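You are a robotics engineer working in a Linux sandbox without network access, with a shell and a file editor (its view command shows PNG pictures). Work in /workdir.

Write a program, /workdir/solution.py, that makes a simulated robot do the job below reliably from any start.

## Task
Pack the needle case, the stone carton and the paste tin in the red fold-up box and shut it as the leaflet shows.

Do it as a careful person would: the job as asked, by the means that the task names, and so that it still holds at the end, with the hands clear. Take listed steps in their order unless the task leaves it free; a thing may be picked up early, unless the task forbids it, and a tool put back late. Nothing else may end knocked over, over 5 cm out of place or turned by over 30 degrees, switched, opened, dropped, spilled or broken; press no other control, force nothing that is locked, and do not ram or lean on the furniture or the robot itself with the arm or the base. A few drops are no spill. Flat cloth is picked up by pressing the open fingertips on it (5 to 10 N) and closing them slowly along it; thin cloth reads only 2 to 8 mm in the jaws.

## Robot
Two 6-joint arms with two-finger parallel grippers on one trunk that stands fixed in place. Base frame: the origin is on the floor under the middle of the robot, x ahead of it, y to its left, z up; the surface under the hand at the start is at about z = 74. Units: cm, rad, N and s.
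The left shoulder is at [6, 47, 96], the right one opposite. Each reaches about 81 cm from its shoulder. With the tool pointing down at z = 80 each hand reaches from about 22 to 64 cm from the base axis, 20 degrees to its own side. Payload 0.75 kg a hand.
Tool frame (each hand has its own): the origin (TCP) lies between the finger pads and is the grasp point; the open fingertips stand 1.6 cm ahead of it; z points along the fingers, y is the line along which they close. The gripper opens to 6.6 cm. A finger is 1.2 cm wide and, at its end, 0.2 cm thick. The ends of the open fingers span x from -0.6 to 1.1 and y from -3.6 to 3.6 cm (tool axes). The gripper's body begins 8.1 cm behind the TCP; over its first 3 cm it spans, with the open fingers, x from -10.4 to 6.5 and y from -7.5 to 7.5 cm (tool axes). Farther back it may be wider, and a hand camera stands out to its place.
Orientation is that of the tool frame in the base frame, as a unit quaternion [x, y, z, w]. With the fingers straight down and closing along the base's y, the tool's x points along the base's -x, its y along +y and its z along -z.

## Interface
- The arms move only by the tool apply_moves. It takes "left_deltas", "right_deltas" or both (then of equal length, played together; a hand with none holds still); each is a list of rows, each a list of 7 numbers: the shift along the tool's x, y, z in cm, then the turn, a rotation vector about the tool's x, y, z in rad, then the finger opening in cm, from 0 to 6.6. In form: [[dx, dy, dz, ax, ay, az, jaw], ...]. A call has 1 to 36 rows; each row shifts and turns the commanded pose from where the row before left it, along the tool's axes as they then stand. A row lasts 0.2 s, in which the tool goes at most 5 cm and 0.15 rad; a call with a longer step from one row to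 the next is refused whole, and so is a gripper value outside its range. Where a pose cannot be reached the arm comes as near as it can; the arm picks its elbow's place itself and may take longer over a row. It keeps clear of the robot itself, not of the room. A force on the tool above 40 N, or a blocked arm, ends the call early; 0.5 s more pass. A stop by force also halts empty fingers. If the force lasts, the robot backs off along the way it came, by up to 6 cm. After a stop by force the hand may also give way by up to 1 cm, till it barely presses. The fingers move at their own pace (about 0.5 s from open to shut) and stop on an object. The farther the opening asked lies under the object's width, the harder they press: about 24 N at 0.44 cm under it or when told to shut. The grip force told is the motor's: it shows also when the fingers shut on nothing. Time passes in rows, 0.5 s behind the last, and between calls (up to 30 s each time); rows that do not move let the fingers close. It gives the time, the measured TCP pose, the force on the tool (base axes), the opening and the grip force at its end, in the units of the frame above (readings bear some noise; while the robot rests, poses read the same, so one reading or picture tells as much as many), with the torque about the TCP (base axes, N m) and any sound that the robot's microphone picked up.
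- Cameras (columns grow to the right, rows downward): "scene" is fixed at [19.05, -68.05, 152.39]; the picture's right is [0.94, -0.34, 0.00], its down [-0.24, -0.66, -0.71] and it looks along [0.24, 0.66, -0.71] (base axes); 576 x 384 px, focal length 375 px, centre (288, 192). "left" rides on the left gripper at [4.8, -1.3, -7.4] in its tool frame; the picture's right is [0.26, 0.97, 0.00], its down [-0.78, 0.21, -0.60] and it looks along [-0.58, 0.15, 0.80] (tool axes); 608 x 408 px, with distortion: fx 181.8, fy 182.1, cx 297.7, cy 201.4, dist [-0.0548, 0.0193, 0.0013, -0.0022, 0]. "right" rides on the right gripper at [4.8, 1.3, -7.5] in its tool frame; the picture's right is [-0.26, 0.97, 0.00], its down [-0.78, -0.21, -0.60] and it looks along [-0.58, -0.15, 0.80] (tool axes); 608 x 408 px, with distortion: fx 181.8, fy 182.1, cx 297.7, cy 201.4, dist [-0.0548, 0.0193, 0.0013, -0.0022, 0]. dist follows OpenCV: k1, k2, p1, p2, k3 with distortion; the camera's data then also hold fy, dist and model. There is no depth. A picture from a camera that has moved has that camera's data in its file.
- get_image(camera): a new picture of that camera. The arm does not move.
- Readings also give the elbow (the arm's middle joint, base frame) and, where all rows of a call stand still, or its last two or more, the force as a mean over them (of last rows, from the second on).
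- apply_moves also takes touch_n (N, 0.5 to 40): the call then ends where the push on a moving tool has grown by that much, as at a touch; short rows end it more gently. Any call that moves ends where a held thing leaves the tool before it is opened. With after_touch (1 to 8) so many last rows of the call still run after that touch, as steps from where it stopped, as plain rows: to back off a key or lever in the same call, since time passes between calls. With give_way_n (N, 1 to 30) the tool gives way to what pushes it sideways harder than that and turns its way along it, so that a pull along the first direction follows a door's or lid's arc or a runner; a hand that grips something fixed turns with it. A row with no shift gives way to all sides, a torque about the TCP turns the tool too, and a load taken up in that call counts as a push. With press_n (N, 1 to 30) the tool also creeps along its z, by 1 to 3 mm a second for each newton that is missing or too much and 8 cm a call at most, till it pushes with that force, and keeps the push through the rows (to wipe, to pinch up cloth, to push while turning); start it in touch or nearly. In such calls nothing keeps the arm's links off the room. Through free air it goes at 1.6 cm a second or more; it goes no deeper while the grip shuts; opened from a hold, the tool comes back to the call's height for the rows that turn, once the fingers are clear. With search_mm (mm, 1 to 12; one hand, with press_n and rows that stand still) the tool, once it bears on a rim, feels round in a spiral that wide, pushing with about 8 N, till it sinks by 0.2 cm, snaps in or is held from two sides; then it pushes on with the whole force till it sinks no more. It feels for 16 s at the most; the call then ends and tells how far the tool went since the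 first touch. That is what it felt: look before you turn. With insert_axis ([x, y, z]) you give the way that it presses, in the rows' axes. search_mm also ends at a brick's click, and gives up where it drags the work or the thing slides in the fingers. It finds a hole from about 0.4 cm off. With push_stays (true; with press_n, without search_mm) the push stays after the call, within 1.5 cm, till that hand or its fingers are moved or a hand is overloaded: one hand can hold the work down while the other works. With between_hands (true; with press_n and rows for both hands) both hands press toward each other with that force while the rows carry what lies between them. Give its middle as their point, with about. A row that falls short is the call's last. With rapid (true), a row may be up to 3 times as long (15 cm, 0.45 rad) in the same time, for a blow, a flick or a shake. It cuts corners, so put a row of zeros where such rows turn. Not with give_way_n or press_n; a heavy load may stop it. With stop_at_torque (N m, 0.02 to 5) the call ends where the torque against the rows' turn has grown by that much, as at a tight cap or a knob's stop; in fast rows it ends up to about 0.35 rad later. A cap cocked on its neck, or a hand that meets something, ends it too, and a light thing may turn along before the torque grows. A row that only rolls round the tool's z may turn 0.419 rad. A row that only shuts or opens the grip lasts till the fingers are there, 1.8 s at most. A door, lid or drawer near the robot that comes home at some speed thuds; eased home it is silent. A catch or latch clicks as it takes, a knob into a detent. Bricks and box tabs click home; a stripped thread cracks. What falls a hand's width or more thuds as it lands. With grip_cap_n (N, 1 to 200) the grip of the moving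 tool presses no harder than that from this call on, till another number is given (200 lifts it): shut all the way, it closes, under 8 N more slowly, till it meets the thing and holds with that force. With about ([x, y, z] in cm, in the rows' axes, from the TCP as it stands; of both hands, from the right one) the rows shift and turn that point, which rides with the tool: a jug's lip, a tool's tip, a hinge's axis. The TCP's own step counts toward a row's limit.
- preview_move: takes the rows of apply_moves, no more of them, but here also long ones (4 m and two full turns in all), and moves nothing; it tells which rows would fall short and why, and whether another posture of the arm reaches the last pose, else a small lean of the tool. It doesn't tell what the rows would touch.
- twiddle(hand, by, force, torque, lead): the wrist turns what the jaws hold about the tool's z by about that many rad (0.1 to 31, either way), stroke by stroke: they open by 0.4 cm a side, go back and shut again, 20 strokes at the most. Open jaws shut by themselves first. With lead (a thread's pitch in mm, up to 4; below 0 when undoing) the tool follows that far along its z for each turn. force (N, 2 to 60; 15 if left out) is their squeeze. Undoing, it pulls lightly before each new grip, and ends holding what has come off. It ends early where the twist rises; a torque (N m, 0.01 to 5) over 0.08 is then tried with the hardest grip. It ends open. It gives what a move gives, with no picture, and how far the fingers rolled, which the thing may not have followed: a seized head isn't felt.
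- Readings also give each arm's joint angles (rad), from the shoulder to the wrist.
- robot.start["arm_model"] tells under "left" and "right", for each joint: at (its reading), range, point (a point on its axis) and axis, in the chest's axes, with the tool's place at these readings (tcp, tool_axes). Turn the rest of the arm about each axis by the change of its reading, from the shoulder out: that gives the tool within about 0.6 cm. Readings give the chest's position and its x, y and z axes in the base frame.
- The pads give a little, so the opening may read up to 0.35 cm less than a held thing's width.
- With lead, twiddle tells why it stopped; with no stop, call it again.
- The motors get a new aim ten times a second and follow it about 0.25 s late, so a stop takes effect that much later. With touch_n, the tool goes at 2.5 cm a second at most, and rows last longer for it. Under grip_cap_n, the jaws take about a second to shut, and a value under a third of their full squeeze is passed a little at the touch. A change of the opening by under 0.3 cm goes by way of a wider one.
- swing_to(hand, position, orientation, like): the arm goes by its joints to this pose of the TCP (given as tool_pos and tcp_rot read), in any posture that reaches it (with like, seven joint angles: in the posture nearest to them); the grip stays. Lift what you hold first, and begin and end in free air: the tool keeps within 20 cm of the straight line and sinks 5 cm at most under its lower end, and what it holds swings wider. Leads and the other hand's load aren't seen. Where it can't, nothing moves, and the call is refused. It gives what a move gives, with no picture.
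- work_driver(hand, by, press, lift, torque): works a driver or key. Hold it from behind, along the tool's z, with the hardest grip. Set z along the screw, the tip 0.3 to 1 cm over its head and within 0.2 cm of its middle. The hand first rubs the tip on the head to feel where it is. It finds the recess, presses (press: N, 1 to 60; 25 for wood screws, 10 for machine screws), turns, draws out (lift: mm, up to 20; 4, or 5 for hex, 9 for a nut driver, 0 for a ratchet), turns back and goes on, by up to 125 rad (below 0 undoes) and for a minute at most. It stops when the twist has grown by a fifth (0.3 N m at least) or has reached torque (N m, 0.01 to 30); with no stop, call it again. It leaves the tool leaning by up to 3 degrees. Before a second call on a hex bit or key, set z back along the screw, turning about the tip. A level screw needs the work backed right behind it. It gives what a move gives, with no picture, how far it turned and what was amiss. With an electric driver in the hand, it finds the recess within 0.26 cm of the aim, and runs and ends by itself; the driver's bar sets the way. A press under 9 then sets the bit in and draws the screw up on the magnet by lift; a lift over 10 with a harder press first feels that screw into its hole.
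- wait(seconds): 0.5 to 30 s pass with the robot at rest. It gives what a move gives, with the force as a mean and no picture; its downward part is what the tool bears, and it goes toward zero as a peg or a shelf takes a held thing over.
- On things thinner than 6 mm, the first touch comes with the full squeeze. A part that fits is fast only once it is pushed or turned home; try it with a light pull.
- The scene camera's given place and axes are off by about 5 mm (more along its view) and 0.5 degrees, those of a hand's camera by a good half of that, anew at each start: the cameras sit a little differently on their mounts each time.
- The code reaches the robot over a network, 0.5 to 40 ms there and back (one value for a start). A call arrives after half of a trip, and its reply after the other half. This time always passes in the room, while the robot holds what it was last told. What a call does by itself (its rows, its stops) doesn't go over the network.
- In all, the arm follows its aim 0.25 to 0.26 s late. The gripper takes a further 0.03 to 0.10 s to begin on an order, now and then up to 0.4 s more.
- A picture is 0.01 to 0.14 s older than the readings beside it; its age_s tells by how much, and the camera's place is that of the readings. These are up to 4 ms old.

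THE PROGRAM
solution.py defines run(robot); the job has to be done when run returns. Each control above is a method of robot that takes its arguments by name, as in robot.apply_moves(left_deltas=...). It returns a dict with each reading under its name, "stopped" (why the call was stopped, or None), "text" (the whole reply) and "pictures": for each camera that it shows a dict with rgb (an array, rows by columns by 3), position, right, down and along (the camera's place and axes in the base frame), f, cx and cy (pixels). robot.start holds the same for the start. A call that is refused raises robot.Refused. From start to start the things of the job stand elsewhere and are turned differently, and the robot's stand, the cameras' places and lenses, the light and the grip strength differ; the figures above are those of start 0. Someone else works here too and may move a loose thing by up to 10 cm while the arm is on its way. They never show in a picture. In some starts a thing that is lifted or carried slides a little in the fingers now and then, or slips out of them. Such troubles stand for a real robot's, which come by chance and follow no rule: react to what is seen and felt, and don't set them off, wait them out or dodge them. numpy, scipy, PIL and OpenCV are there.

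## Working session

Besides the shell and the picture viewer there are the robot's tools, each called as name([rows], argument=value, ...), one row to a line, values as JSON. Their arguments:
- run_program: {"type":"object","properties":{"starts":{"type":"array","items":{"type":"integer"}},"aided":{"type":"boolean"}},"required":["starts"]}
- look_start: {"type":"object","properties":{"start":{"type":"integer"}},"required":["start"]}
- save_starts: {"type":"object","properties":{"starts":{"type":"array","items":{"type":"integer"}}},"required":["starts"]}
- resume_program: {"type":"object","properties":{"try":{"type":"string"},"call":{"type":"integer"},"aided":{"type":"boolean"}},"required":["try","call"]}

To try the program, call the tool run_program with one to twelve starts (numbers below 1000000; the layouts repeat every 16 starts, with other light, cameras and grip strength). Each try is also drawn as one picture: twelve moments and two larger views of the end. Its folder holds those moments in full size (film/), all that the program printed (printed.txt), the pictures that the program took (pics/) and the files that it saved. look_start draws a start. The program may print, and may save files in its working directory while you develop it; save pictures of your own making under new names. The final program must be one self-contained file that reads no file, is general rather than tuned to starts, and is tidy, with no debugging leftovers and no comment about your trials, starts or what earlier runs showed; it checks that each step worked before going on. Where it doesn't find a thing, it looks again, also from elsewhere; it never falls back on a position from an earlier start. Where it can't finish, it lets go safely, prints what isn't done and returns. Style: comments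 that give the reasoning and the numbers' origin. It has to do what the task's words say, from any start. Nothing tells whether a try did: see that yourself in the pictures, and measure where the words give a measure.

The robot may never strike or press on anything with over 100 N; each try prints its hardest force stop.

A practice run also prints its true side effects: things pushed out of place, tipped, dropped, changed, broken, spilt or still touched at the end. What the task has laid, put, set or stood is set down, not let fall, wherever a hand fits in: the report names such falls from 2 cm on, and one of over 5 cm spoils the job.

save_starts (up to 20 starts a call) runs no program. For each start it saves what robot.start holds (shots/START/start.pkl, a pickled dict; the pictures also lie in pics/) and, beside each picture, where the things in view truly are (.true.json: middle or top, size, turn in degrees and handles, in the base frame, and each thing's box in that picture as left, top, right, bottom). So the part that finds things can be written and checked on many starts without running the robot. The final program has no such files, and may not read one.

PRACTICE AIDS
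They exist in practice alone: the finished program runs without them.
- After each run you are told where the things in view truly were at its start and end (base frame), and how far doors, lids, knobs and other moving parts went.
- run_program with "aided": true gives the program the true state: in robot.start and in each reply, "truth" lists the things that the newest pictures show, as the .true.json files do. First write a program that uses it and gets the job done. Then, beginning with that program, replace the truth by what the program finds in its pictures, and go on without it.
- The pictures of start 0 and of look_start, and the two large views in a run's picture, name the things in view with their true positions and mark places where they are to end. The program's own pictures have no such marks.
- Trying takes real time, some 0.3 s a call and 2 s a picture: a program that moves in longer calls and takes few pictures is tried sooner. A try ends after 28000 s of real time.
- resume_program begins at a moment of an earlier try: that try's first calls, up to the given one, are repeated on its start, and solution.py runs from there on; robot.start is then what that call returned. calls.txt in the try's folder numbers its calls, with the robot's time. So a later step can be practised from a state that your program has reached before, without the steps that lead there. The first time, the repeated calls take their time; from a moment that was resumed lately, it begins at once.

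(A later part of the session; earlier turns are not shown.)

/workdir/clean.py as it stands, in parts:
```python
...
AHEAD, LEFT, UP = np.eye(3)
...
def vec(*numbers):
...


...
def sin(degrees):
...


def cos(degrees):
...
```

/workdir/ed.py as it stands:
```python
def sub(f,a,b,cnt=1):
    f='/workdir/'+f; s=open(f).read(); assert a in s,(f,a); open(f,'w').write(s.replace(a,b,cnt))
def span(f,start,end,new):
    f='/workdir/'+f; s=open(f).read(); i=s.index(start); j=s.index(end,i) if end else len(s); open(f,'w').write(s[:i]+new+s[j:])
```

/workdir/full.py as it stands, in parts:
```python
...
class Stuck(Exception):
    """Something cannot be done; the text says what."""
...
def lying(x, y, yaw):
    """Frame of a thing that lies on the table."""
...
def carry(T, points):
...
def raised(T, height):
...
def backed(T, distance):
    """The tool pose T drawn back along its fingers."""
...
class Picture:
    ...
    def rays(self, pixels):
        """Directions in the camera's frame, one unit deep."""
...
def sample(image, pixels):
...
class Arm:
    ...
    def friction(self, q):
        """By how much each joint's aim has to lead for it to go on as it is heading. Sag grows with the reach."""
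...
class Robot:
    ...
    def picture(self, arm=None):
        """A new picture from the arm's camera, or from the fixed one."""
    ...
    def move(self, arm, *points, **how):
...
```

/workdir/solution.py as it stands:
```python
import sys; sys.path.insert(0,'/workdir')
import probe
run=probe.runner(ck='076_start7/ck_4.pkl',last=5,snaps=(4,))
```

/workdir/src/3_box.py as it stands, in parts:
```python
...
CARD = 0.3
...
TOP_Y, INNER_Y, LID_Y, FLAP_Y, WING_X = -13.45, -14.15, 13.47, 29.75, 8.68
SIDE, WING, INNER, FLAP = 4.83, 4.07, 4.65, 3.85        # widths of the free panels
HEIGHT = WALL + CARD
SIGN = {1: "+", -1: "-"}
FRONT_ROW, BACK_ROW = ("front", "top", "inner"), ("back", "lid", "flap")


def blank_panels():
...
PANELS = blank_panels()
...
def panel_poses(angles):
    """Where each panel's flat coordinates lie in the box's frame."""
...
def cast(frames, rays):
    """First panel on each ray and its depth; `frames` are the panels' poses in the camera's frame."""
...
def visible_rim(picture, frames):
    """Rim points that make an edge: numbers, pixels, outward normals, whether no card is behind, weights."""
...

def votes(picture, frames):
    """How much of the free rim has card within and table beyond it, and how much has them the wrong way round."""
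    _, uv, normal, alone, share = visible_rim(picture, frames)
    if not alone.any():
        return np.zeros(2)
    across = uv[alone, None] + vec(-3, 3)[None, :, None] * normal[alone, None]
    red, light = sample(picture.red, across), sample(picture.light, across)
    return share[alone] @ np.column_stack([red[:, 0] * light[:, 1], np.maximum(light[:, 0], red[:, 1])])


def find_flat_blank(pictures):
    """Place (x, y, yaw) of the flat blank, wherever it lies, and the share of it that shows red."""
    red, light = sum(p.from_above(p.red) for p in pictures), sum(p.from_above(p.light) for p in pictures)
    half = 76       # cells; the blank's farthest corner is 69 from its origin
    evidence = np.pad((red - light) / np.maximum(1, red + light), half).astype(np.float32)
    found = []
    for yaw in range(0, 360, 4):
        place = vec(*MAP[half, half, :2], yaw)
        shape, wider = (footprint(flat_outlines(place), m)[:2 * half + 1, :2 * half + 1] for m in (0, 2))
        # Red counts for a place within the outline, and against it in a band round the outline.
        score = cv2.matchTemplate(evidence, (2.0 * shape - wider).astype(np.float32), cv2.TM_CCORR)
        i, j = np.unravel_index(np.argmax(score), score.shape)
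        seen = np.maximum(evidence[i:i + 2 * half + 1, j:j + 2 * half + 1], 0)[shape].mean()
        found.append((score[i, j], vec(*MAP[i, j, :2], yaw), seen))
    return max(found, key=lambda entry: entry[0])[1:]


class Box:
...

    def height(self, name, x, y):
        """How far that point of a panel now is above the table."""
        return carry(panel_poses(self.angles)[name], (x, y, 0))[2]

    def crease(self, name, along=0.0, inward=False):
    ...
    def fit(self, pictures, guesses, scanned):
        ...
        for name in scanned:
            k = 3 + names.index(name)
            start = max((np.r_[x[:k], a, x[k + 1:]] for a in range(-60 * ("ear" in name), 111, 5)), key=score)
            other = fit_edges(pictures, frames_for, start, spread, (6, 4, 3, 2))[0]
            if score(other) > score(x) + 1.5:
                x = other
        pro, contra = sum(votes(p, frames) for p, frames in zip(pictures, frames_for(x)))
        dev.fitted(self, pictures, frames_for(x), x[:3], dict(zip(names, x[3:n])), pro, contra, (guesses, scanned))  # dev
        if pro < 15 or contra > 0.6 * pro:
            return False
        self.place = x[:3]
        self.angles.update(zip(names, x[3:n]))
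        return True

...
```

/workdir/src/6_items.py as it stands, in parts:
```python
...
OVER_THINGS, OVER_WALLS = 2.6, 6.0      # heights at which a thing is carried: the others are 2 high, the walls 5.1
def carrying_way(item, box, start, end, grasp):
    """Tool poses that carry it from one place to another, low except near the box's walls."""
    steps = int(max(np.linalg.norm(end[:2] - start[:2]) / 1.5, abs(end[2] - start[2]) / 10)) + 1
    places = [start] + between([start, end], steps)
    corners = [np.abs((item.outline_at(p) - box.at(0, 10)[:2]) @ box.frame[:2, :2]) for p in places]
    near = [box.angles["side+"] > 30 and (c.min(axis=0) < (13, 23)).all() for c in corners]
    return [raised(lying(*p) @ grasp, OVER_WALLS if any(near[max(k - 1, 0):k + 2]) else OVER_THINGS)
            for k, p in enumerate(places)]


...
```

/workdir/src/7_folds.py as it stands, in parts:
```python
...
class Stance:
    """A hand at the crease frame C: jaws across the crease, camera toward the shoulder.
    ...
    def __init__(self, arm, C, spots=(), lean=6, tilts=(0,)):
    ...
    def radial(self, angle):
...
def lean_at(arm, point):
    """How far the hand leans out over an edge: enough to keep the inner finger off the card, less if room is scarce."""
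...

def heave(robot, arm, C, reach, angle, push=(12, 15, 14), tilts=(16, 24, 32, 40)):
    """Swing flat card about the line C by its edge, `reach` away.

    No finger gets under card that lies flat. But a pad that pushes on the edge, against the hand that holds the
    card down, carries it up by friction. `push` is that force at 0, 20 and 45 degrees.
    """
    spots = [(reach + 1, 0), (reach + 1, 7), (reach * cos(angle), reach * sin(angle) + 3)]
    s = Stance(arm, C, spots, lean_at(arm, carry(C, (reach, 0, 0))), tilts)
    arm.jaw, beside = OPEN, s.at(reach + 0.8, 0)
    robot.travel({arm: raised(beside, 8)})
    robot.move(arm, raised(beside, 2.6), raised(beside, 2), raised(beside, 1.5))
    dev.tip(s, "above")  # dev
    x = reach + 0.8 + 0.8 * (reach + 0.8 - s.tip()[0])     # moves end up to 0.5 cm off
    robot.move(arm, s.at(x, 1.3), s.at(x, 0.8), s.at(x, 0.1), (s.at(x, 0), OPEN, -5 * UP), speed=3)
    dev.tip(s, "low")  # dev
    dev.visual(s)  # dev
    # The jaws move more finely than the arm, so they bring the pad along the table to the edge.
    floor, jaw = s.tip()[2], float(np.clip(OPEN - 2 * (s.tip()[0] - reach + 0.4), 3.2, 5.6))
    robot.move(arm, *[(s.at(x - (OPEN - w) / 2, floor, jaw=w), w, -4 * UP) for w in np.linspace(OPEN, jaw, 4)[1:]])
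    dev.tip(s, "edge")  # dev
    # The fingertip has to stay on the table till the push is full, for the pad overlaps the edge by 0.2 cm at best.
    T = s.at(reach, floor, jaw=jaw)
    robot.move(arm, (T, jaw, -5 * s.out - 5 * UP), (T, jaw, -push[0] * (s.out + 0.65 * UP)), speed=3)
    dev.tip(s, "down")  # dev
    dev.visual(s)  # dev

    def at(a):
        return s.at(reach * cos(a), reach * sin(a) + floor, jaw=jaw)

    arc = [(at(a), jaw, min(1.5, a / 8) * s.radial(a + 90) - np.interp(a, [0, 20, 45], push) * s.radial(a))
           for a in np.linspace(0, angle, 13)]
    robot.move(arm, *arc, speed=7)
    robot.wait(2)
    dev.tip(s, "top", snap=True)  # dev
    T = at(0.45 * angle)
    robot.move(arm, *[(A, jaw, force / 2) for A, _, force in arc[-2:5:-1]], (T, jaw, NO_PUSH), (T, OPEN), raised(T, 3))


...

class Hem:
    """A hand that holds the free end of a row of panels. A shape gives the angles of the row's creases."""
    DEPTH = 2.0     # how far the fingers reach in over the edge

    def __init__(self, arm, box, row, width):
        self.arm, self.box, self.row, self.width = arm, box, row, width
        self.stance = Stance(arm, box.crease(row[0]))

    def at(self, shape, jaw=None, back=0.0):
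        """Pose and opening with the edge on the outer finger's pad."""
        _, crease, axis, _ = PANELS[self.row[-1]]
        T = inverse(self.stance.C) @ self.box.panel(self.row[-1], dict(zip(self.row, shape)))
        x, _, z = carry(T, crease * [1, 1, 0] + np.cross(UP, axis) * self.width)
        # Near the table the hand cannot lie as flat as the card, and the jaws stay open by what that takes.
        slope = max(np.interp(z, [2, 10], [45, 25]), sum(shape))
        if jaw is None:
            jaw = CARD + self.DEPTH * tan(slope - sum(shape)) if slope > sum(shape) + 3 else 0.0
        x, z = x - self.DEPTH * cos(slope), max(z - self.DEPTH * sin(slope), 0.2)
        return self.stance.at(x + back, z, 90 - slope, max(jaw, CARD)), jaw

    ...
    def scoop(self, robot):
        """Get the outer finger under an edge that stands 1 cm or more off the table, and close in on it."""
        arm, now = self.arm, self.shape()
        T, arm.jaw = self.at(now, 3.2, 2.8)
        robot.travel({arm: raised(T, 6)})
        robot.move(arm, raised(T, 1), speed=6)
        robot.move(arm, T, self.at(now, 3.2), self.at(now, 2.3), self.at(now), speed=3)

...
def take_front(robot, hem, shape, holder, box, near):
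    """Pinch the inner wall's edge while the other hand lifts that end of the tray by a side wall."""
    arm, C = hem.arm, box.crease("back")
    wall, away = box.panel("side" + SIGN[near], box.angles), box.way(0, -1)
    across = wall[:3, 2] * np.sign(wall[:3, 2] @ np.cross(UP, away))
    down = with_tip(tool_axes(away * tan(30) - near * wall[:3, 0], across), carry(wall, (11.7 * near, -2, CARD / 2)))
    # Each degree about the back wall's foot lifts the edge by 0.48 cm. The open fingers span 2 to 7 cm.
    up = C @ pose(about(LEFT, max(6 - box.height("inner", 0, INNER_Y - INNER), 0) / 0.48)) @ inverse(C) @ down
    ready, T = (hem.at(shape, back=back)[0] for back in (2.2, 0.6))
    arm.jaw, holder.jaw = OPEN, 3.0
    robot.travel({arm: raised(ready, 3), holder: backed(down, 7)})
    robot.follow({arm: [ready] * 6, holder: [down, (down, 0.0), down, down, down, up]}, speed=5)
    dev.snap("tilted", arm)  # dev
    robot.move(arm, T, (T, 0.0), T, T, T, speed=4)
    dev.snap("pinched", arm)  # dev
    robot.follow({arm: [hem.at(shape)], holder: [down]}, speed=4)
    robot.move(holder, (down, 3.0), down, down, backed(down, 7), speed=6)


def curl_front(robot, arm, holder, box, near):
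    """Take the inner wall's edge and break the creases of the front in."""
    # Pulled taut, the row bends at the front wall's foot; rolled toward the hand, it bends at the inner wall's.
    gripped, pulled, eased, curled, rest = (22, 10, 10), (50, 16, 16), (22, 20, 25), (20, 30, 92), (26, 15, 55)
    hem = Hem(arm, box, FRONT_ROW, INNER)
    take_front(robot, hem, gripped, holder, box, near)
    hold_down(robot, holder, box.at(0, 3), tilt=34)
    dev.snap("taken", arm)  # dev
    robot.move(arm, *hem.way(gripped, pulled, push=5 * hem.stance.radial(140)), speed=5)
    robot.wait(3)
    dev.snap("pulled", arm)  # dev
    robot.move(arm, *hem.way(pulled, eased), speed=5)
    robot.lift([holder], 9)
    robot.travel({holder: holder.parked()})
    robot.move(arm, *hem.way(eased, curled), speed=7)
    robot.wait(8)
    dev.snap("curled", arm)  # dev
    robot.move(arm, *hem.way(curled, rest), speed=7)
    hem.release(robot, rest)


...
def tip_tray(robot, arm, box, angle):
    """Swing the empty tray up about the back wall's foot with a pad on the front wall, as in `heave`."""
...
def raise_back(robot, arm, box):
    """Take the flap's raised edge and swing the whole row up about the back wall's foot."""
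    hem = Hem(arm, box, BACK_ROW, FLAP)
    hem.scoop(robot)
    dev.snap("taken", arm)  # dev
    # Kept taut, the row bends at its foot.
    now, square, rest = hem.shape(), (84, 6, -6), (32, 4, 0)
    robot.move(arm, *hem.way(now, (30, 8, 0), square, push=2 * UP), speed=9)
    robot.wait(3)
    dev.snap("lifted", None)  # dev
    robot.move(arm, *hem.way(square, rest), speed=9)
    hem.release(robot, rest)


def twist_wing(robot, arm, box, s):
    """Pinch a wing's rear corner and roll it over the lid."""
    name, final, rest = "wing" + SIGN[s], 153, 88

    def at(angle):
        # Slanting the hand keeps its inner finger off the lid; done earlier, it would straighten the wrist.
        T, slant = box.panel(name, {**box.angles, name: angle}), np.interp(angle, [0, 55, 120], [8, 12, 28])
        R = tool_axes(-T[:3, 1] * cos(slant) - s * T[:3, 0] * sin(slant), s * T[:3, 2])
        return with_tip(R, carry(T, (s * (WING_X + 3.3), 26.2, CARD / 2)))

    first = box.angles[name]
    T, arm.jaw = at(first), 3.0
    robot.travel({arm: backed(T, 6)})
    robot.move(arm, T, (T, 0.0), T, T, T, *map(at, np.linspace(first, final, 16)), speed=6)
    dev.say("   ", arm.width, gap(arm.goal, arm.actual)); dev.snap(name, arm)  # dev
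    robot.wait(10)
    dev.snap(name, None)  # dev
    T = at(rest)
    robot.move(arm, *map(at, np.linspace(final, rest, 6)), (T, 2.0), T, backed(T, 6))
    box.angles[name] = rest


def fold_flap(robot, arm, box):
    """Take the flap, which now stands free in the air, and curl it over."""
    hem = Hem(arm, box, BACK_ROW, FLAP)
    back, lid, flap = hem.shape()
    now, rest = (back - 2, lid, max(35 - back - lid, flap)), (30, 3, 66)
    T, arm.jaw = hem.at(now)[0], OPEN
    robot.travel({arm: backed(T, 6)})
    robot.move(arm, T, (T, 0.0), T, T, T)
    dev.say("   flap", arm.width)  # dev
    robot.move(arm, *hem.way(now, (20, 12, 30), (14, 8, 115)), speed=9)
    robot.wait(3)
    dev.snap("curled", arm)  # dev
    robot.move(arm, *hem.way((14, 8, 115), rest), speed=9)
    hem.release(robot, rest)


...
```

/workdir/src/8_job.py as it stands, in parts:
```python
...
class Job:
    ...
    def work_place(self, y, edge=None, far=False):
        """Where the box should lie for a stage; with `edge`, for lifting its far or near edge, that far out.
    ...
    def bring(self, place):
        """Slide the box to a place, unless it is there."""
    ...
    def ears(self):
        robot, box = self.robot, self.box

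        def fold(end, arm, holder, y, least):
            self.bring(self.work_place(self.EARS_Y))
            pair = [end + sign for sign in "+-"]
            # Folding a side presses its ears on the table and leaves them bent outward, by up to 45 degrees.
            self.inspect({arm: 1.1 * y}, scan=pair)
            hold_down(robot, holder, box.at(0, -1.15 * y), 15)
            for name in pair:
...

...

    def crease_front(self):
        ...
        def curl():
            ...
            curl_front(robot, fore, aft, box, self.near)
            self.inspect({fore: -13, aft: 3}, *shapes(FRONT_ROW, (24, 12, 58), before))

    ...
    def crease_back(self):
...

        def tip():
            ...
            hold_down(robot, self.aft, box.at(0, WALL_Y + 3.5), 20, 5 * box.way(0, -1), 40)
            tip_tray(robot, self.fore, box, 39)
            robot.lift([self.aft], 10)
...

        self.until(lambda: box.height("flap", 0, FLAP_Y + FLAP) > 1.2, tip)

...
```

```bash
cd /workdir && python3 - <<'E'
from ed import *
span('src/3_box.py','def votes(','def find_flat_blank','''def votes(picture, frames):
    """How much of the free rim has card within and table beyond it, and how much has them the wrong way round."""
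    _, uv, normal, alone, share = visible_rim(picture, frames)
    if not alone.any():
        return np.zeros(2)
    # Two pixels within, since the card's cut edge is as light as the table, and one beyond.
    across = uv[alone, None] + vec(-6, -3, 3)[None, :, None] * normal[alone, None]
    red, light, green = (sample(image, across) for image in (picture.red, picture.light, picture.green))
    card = (cast(frames, picture.rays(across.reshape(-1, 2)))[0] >= 0).reshape(-1, 3)
    bare = np.min((light * card * (green > 0.55))[:, :2], axis=1)      # gloss on the robot stays under 0.55
    pro, contra = red[:, :2].max(axis=1) * light[:, 2], np.maximum(bare, red[:, 2] * ~card[:, 2])
    return share[alone] @ np.column_stack([pro, contra])


''')
sub('src/3_box.py','''        if pro < 15 or contra > 0.6 * pro:''','''        # A right fit has up to 0.3 as many votes against it as for it, one that is 3 cm off over 0.5.
        if pro < 15 or contra > 0.5 * pro:''')
sub('src/3_box.py','''    def height(self, name, x, y):
        """How far that point of a panel now is above the table."""
        return carry(panel_poses(self.angles)[name], (x, y, 0))[2]
''','''    def end_height(self, row):
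        """How far the free end of a row of panels now is above the table."""
        return carry(panel_poses(self.angles)[row[-1]], ROW_ENDS[row])[2]
''')
sub('src/3_box.py','''SIDE, WING, INNER, FLAP = 4.83, 4.07, 4.65, 3.85        # widths of the free panels
''','''SIDE = 4.83
''')
sub('src/3_box.py','''FRONT_ROW, BACK_ROW = ("front", "top", "inner"), ("back", "lid", "flap")
''','''FRONT_ROW, BACK_ROW = ("front", "top", "inner"), ("back", "lid", "flap")
ROW_ENDS = {FRONT_ROW: vec(0, -18.8, 0), BACK_ROW: vec(0, 33.6, 0)}
''')
sub('src/7_folds.py','''    def __init__(self, arm, box, row, width):
        self.arm, self.box, self.row, self.width = arm, box, row, width
''','''    def __init__(self, arm, box, row):
        self.arm, self.box, self.row = arm, box, row
''')
sub('src/7_folds.py','''        _, crease, axis, _ = PANELS[self.row[-1]]
''','')
sub('src/7_folds.py','carry(T, crease * [1, 1, 0] + np.cross(UP, axis) * self.width)','carry(T, ROW_ENDS[self.row])')
sub('src/7_folds.py','FRONT_ROW, INNER)','FRONT_ROW)')
sub('src/7_folds.py','BACK_ROW, FLAP)','BACK_ROW)',9)
sub('src/7_folds.py','box.height("inner", 0, INNER_Y - INNER)','box.end_height(FRONT_ROW)')
sub('src/7_folds.py','(11.7 * near, -2, CARD / 2)','(11.7 * near, -6, CARD / 2)')
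sub('src/7_folds.py','(22, 10, 10), (50, 16, 16), (22, 20, 25), (20, 30, 92), (26, 15, 55)','(22, 10, 10), (52, 13, 16), (22, 14, 28), (20, 12, 110), (25, 5, 65)')
sub('src/8_job.py','(24, 12, 58), before','(24, 2, 65), before')
sub('src/7_folds.py','''    robot.move(holder, (down, 3.0), down, down, backed(down, 7), speed=6)
''','''    robot.move(holder, (down, 3.0), down, down, backed(down, 7), speed=6)
    check_pinch(arm, "inner wall")
''')
sub('src/7_folds.py','''class Hem:''','''def check_pinch(arm, panel):
    """Shut on this card, the jaws read about 0.2 cm."""
    if arm.width < 0.08:
        raise Stuck(f"the {arm.name} hand missed the {panel}")


class Hem:''')
sub('src/7_folds.py','''    robot.move(arm, T, (T, 0.0), T, T, T, *map(at, np.linspace(first, final, 16)), speed=6)
''','''    robot.move(arm, T, (T, 0.0), T, T, T, speed=6)
    check_pinch(arm, "wing")
    robot.move(arm, *map(at, np.linspace(first, final, 16)), speed=6)
''')
sub('src/7_folds.py','''    dev.say("   flap", arm.width)  # dev
''','''    check_pinch(arm, "flap")
''')
span('src/7_folds.py','def heave(','    s = Stance(arm, C, spots, lean_at(arm, carry(C, (reach','''def heave(robot, arm, C, reach, angle):
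    """Swing flat card about the line C by its edge, `reach` away.

    No finger gets under card that lies flat. But a pad that pushes on the edge, against the hand that holds the
    card down, carries it up by friction.
    """
    spots = [(reach + 1, 0), (reach + 1, 7), (reach * cos(angle), reach * sin(angle) + 3)]
''')
sub('src/7_folds.py','(reach, 0, 0))), tilts)','(reach, 0, 0))), (16, 24, 32, 40))')
sub('src/7_folds.py','(T, jaw, -push[0] * (s.out + 0.65 * UP))','(T, jaw, -12 * s.out - 8 * UP)')
sub('src/7_folds.py','np.interp(a, [0, 20, 45], push) * s.radial(a))','np.interp(a, [0, 20], [12, 15]) * s.radial(a))')
sub('src/7_folds.py','Get the outer finger under an edge that stands 1 cm or more off the table','Get the outer finger under an edge that stands 2 cm or more off the table')
sub('src/8_job.py','''        robot, box = self.robot, self.box

        def tip():
            self.bring(self.work_place(self.ROLL_Y))''','''        robot, box, further_each_time = self.robot, self.box, iter((33, 39, 45, 51))

        def tip():
            self.bring(self.work_place(self.ROLL_Y))''')
sub('src/8_job.py','tip_tray(robot, self.fore, box, 39)','tip_tray(robot, self.fore, box, next(further_each_time))')
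sub('src/8_job.py','box.height("flap", 0, FLAP_Y + FLAP) > 1.2','box.end_height(BACK_ROW) > 2.2')
sub('src/6_items.py','''    return [raised(lying(*p) @ grasp, OVER_WALLS if any(near[max(k - 1, 0):k + 2]) else OVER_THINGS)
''','''    high = max(OVER_WALLS, box.end_height(BACK_ROW) + 1.4)
    return [raised(lying(*p) @ grasp, high if any(near[max(k - 1, 0):k + 2]) else OVER_THINGS)
''')
sub('src/6_items.py','(c.min(axis=0) < (13, 23)).all()','(c.min(axis=0) < (14, 24)).all()')
E
grep -n "WING\b\|INNER\b\|FLAP\b" src/*.py; ./go.sh ""; python3 dry.py "[1,3,7,13,14,15]" "[3]" | cut -c1-200
```

```text
1 3 STUCK crease the front wall the left hand missed the inner wall ['curl', 'curl_front', 'take_front', 'check_pinch'] [ 38.5   8.8 179.9]
3 3 STUCK crease the front wall the left hand missed the inner wall ['curl', 'curl_front', 'take_front', 'check_pinch'] [  38.3    9.  -180.6]
7 3 STUCK crease the front wall the left hand missed the inner wall ['curl', 'curl_front', 'take_front', 'check_pinch'] [  38.2    9.  -180.1]
13 3 STUCK crease the front wall the right hand missed the inner wall ['curl', 'curl_front', 'take_front', 'check_pinch'] [38.3 -8.8  0.5]
14 3 STUCK crease the front wall the left hand missed the inner wall ['curl', 'curl_front', 'take_front', 'check_pinch'] [  38.5    8.3 -179.6]
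15 3 STUCK crease the front wall the left hand missed the inner wall ['curl', 'curl_front', 'take_front', 'check_pinch'] [  38.3    8.5 -179. ]
leaflet l sides/fold/sweep_side 1 [(0.1, 14)]
leaflet l sides/tip/heave 1 [(-0.3, 14)]
leaflet r sides/fold/sweep_side 1 [(-0.5, 13)]
leaflet r sides/tip/heave 1 [(-0.2, 13)]
platform r sides/tip/heave 1 [(0.4, 14)]
[389, 366, 373, 356, 416, 374]
```

```bash
cd /workdir && ls && wc -l src/* && cat go.sh && cat build.py && cat dry.py
```

```text
__pycache__
an1.py
an2.py
an3.py
an4.py
an5.py
an6.py
an7.py
build.py
cal15.pkl
clean.py
d1.txt
d2.txt
dry.py
ed.py
feet.pkl
full.py
go.sh
lg.py
lib
mont.py
old
pics
probe.py
rect.py
runs
shots
sl.py
sl.sh
slack.py
solution.py
src
start0
t1.py
t10.py
t2.py
t3.py
t4.py
t5.py
t6.py
t7.py
t8.py
t9.py
ti.py
tops.py
v
votes.pkl
   124 src/1_geometry.py
    67 src/2_pictures.py
   302 src/3_box.py
   309 src/4_arms.py
   156 src/5_calibration.py
   211 src/6_items.py
   499 src/7_folds.py
   340 src/8_job.py
  2008 total
#!/bin/bash
# go.sh 'runner args' : build and write the development solution.py
cd /workdir && python3 build.py && python3 -c "import full" && printf "import sys; sys.path.insert(0,'/workdir')\nimport probe\nrun=probe.runner($1)\n" > solution.py
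"""python3 build.py -> full.py (with dev lines) and clean.py (without)."""
import glob
text = "\n\n".join(open(f).read() for f in sorted(glob.glob("/workdir/src/*.py")))
open("/workdir/full.py", "w").write(text.replace("import re\n", "import re\nimport probe as dev\n", 1))
open("/workdir/clean.py", "w").write("".join(l for l in text.splitlines(True) if not l.rstrip().endswith("# dev")))
for n, l in enumerate(open("/workdir/clean.py"), 1):
    if len(l) > 121: print("long line", n, l[:60])
"""Kinematic dry run: python3 dry.py [layouts] [seeds]"""
import sys, pickle, json, glob, types, traceback, collections, numpy as np
import clean as F
from clean import *
np.set_printoptions(precision=1,suppress=True,linewidth=200)
class Refused(Exception): pass
def where():
    return '/'.join(f.name for f in traceback.extract_stack() if f.filename.endswith('clean.py') and f.name not in ('follow','move','until','rows','<dictcomp>','<listcomp>','<lambda>'))
def dry(k,seed,foot=None):
    rng=np.random.default_rng(seed*100+k)
    st=pickle.load(open(f'shots/{k}/start.pkl','rb'))
    t=json.load(open(glob.glob(f'shots/{k}/**/*scene.true.json',recursive=True)[0])); t=t if isinstance(t,list) else t.get('things',t)
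    true={x['name']:vec(*x['centre'][:2],x['yaw']) for x in t if 'yaw' in x and 'centre' in x}
    S=types.SimpleNamespace(held=None,rows=0,calls=0,worst={},item=None)
    def note(kind,value,limit):
        if value<limit:
            key=(kind,where())
            S.worst[key]=min(S.worst.get(key,9e9),value)
    class Link:
        start=st
        def reply(s):
            r={'text':'heard: click','stopped':None}
            for a in job.robot.arms:
                r[a.name+'_joint angles']=np.insert(a.motor_joints(a.goal),2,0); r[a.name+'_grip_width']=a.jaw if a.jaw>0 or not S.held else S.held
            return r
        def wait(s,seconds): S.rows+=seconds*5; return s.reply()
        def swing_to(s,**k):
            r=s.reply(); r[k['hand']+'_joint angles']=np.array(k['like']); return r
        def apply_moves(s,**k):
            arms=job.robot.arms; n=len(next(iter(k.values()))); S.rows+=n+2.5; S.calls+=1
            w=where(); travel=w.endswith('travel')
            box=getattr(job,'box',None)
            if box is not None and travel:
                pts=placed(panel_frames(box.frame,box.angles),RIM_PANEL,RIM_POINT)[::2]
            for i in range(n):
                P={a:(a.passed[i][1] if a.name+'_deltas' in k else a.goal) for a in arms}
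                H={a:a.hull(P[a]) for a in arms}
                (A,r),(B,q)=H.values()
                note('arm-arm'+('' if 'twist' not in w else ' '+sys._getframe(3).f_locals.get('name','')),np.min(np.linalg.norm(A[:,None]-B,axis=2)-r[:,None]-q),0.8)
                for a in arms:
                    if a.name+'_deltas' not in k: continue
                    j=a.motor_joints(P[a]); m=np.r_[j-a.kin.LOW,a.kin.HIGH-j]
                    note('joint %d %s'%(np.argmin(m)%6+1,a.name[0]),np.degrees(m.min()),2.5)
                    note('elbow '+a.name[0],np.degrees(j[2]-a.kin.CRANK),8)
                    note('wrist '+a.name[0],np.degrees(j[4]),3)
                    C,r=H[a]; x,y,z=C.T
                    note('leaflet '+a.name[0],np.min(np.where((abs(y)<23+r)&(z<TABLE_Z+32),(S.foot-x)*cos(28)+(z-TABLE_Z)*sin(28)-r,9)),0.2)
                    note('platform '+a.name[0],np.min(np.hypot(np.maximum(x-PLATFORM_X,0),np.maximum(z-PLATFORM_Z,0))[:15]-r[:15]),0.8)
                    note('table '+a.name[0],np.min((z-TABLE_Z-r)[:9]),0.5)
                    if box is not None and travel:
                        note('box '+a.name[0],np.min(np.linalg.norm(C[:,None]-pts,axis=2)-r[:,None]),0.7)
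                    for it in job.items:
                        if it.place is not None and it is not S.item and z.min()<TABLE_Z+8:
                            L=np.abs(carry(inverse(lying(*it.place)),C)-[0,0,1])-np.array(it.size)/2
                            note('item '+it.name[:5]+' '+a.name[0],np.min(np.linalg.norm(np.maximum(L,0),axis=1)-r),0.5)
            return s.reply()
    Link.Refused=Refused
    job=Job(Link())
    S.foot=foot or FOOT.get(k,60)
    def calibrate(robot):
        for a in robot.arms: robot.swing(a,a.parked())
        b=true['red fold-up box']
        for a in robot.arms:
            V=list(viewpoints(a,carry(lying(*b),(0,3,0)))); note('viewpoints',len(V),9)
            for T in V: robot.travel({a:T})
            robot.travel({a:a.parked()})
        for a in robot.arms:
            m=a.motor_joints(a.goal); a.offsets=np.radians(rng.normal(0,1,6)*[0.6,0.8,0.8,3.5,2,3.5]); a.goal=a.kin.forward(m+a.offsets)
        return Box(b)
    def look(robot,box,cams,*guesses,scan=()):
        box.place=box.place+rng.normal(0,1,3)*[0.15,0.3,0.6]
        g=dict(guesses[0]) if guesses else {}
        if 'back' in g and len(guesses)>5: g={'back':rng.uniform(26,35),'lid':0,'flap':63 if g['flap'] else 0}
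        if g.get('back')==9: g={'back':rng.uniform(5,12)}
        if 'back' in g or not g or len(guesses)==1: box.angles.update(g)
        else: box.angles.update({n:v+rng.uniform(-4,4) for n,v in g.items()})
        for n in scan:
            if 'ear' in n and box.angles[n]==0: box.angles[n]=rng.uniform(-48,-12)
    def see(self,pictures):
        if self.place is None: self.place=true[self.name]
        if S.item is self and S.put: self.place=S.target
        return 0.1
    def move_item(robot,box,item,others,target):
        S.held,S.item,S.put,S.target=item.size[1],item,False,target
        try: MOVE(robot,box,item,others,target)
        finally: S.held=S.item=None
    def measure(self,*a): S.put=True
    F.calibrate,F.look,F.move_item,Item.see,Item.measure=calibrate,look,move_item,see,measure
    F.leaflet_foot=lambda *a:S.foot; Robot.picture=lambda *a:None
    def until(self,done,action,*args):
        for _ in range(3):
            action(*args)
            if done(): return
        raise Stuck('not done '+action.__name__)
    Job.until=until
    try:
        for text,stage in job.stages(): stage()
        job.let_go()
    except Stuck as e: print(k,seed,'STUCK',text,e,[f.name for f in traceback.extract_tb(sys.exc_info()[2])][3:],job.box.place)
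    return S
MOVE=F.move_item
FOOT={14:53}
try: FOOT=pickle.load(open('feet.pkl','rb'))
except Exception: pass
if __name__=='__main__':
    ks=eval(sys.argv[1]) if len(sys.argv)>1 else range(16); seeds=eval(sys.argv[2]) if len(sys.argv)>2 else [0]
    allw=collections.defaultdict(list); times=[]
    for k in ks:
        for seed in seeds:
            S=dry(k,seed); times.append(round(S.rows/5))
            for key,v in S.worst.items(): allw[key].append((round(float(v),1),k))
    for key,v in sorted(allw.items()): print(*key,len(v),sorted(v)[:4])
    print(times)
```

```bash
cd /workdir && cat src/1_geometry.py src/2_pictures.py
```

```text
"""Fold a mailer box from its flat blank, pack three things in it and shut it.

The arms' readings are off by several degrees and card has to be met within a millimetre or two, so the program
first calibrates both arms on the blank. From then on it keeps a model of the box (its place and the angle of
every crease), fits it to new pictures after each step and repeats a step that the pictures do not bear out.
A crease springs back to about 0.6 of the widest angle that it has been at, so each is folded well past square.

Units: cm, N and s; angles are in degrees, those of the joints in rad. A pose is a 4 x 4 matrix.
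"""
import re
from contextlib import suppress

import cv2
import numpy as np
from scipy.optimize import least_squares
from scipy.spatial.transform import Rotation

TABLE_Z = 74.0
AHEAD, LEFT, UP = np.eye(3)
NO_PUSH = np.zeros(3)


class Stuck(Exception):
    """Something cannot be done; the text says what."""


# ---------------------------------------------------------------------------------------------------- geometry

def vec(*numbers):
    return np.array(numbers, float)


def unit(v):
    return np.asarray(v, float) / np.linalg.norm(v)


def sin(degrees):
    return np.sin(np.radians(degrees))


def cos(degrees):
    return np.cos(np.radians(degrees))


def tan(degrees):
    return np.tan(np.radians(degrees))


def wrapped(degrees, period=360):
    return (degrees + period / 2) % period - period / 2


def turn(rotation_vector):
    return cv2.Rodrigues(np.asarray(rotation_vector, float))[0]


def turn_vector(matrix):
    return Rotation.from_matrix(matrix).as_rotvec()


def about(axis, degrees):
    return turn(unit(axis) * np.radians(degrees))


def pose(rotation=np.eye(3), position=(0, 0, 0)):
    T = np.eye(4)
    T[:3, :3], T[:3, 3] = rotation, position
    return T


def lying(x, y, yaw):
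    """Frame of a thing that lies on the table."""
    return pose(about(UP, yaw), (x, y, TABLE_Z))


def inverse(T):
    return pose(T[:3, :3].T, -T[:3, :3].T @ T[:3, 3])


def carry(T, points):
    return np.asarray(points, float) @ T[:3, :3].T + T[:3, 3]


def raised(T, height):
    return pose(T[:3, :3], T[:3, 3] + UP * height)


def backed(T, distance):
    """The tool pose T drawn back along its fingers."""
    return T @ pose(position=(0, 0, -distance))


def nudged(T, x):
    """T shifted by x[:3] and turned by x[3:6] along its own axes."""
    return T @ pose(turn(np.radians(x[3:6])), x[:3])


def difference(A, B):
    """The six numbers that nudge A to B."""
    D = inverse(A) @ B
    return np.r_[D[:3, 3], np.degrees(turn_vector(D[:3, :3]))]


def blend(A, B, share):
    return nudged(A, share * difference(A, B))


def gap(A, B):
    """Distance and angle (rad) between two poses."""
    cosine = (np.trace(A[:3, :3].T @ B[:3, :3]) - 1) / 2
    return np.linalg.norm(A[:3, 3] - B[:3, 3]), np.arccos(np.clip(cosine, -1, 1))


def between(rows, steps):
    """The rows after the first, each reached in so many even steps."""
    rows = np.array(rows, float)
    return [a + (b - a) * k / steps for a, b in zip(rows, rows[1:]) for k in range(1, steps + 1)]


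def tool_axes(along, jaw):
    """Rotation with z along the fingers and y as near to `jaw` as it can be."""
    z = unit(along)
    x = unit(np.cross(jaw, z))
    return np.column_stack([x, np.cross(z, x), z])
# ---------------------------------------------------------------------------------------------------- pictures

class Picture:
    """One picture, freed of lens distortion; `place` is the camera's pose in the base frame."""

    def __init__(self, data, place=None):
        u, _, vt = np.linalg.svd(np.column_stack([data["right"], data["down"], data["along"]]))
        self.place = pose(u @ vt, data["position"]) if place is None else place
        self.focal = vec(data["f"], data.get("fy", data["f"]))
        self.centre = vec(data["cx"], data["cy"]) - 0.5
        rgb = np.ascontiguousarray(data["rgb"])
        self.data = data  # dev
        if "dist" in data:
            lens = np.array([[self.focal[0], 0, self.centre[0]], [0, self.focal[1], self.centre[1]], [0, 0, 1]])
            rgb = cv2.undistort(rgb, lens, np.asarray(data["dist"], float))
        self.size = vec(rgb.shape[1], rgb.shape[0])
        self.rgb = cv2.GaussianBlur(rgb.astype(np.float32), (0, 0), 0.6)
        # All measures are ratios to the table's brightness, so exposure drops out. `red` is 1 on card, `light`
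        # is 1 on the table, and both are 0 on the black robot.
        r, g, b = cv2.split(self.rgb)
        white = np.percentile(g, 90)
        self.red = np.clip(((r - np.maximum(g, b)) / (r + 0.12 * white) - 0.16) / 0.18, 0, 1)
        self.light = np.clip((g / white - 0.22) / 0.15, 0, 1) * (1 - self.red)
        self.green = g / white
        self.shade = np.log(r + 0.1 * white)

    def pixels(self, points):
        """Pixels of points that are given in the camera's frame."""
        return points[..., :2] / np.maximum(points[..., 2:], 1e-3) * self.focal + self.centre

    def project(self, points):
        return self.pixels(carry(inverse(self.place), points))

    def rays(self, pixels):
        """Directions in the camera's frame, one unit deep."""
        return np.column_stack([(pixels - self.centre) / self.focal, np.ones(len(pixels))])

    def on_level(self, pixels, z):
        """Where the pixels' rays come down to the height z; very far off for rays that do not."""
        rays = self.rays(pixels) @ self.place[:3, :3].T
        return self.place[:3, 3] + rays * ((z - self.place[2, 3]) / np.minimum(rays[:, 2], -1e-3))[:, None]

    def inside(self, pixels):
        return np.all((pixels > 3) & (pixels < self.size - 4), axis=-1)

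    def from_above(self, image):
        """`image` as a map of the table."""
        return sample(image, self.project(MAP))


def sample(image, pixels):
    pixels = np.clip(pixels, -9, 9999).astype(np.float32)
    return cv2.remap(image, pixels[..., 0], pixels[..., 1], cv2.INTER_LINEAR)


# Maps of the table have a cell every half centimetre, with rows along x and columns along y.
CELL = 0.5
MAP = np.stack(np.meshgrid(np.arange(0, 90, CELL), np.arange(-70, 70, CELL), [TABLE_Z], indexing="ij"), -1)[:, :, 0]


def footprint(outlines, margin=0.0):
    """Map of the cells that lie in the outlines (base frame) or within `margin` of them."""
    clear = np.ones(MAP.shape[:2], np.uint8)
    for outline in outlines:
        cells = (np.asarray(outline)[:, :2] - MAP[0, 0, :2]) / CELL
        cv2.fillPoly(clear, [np.round(cells[:, ::-1] * 8).astype(np.int32)], 0, shift=3)
    return cv2.distanceTransform(clear, cv2.DIST_L2, 5) * CELL <= margin
```

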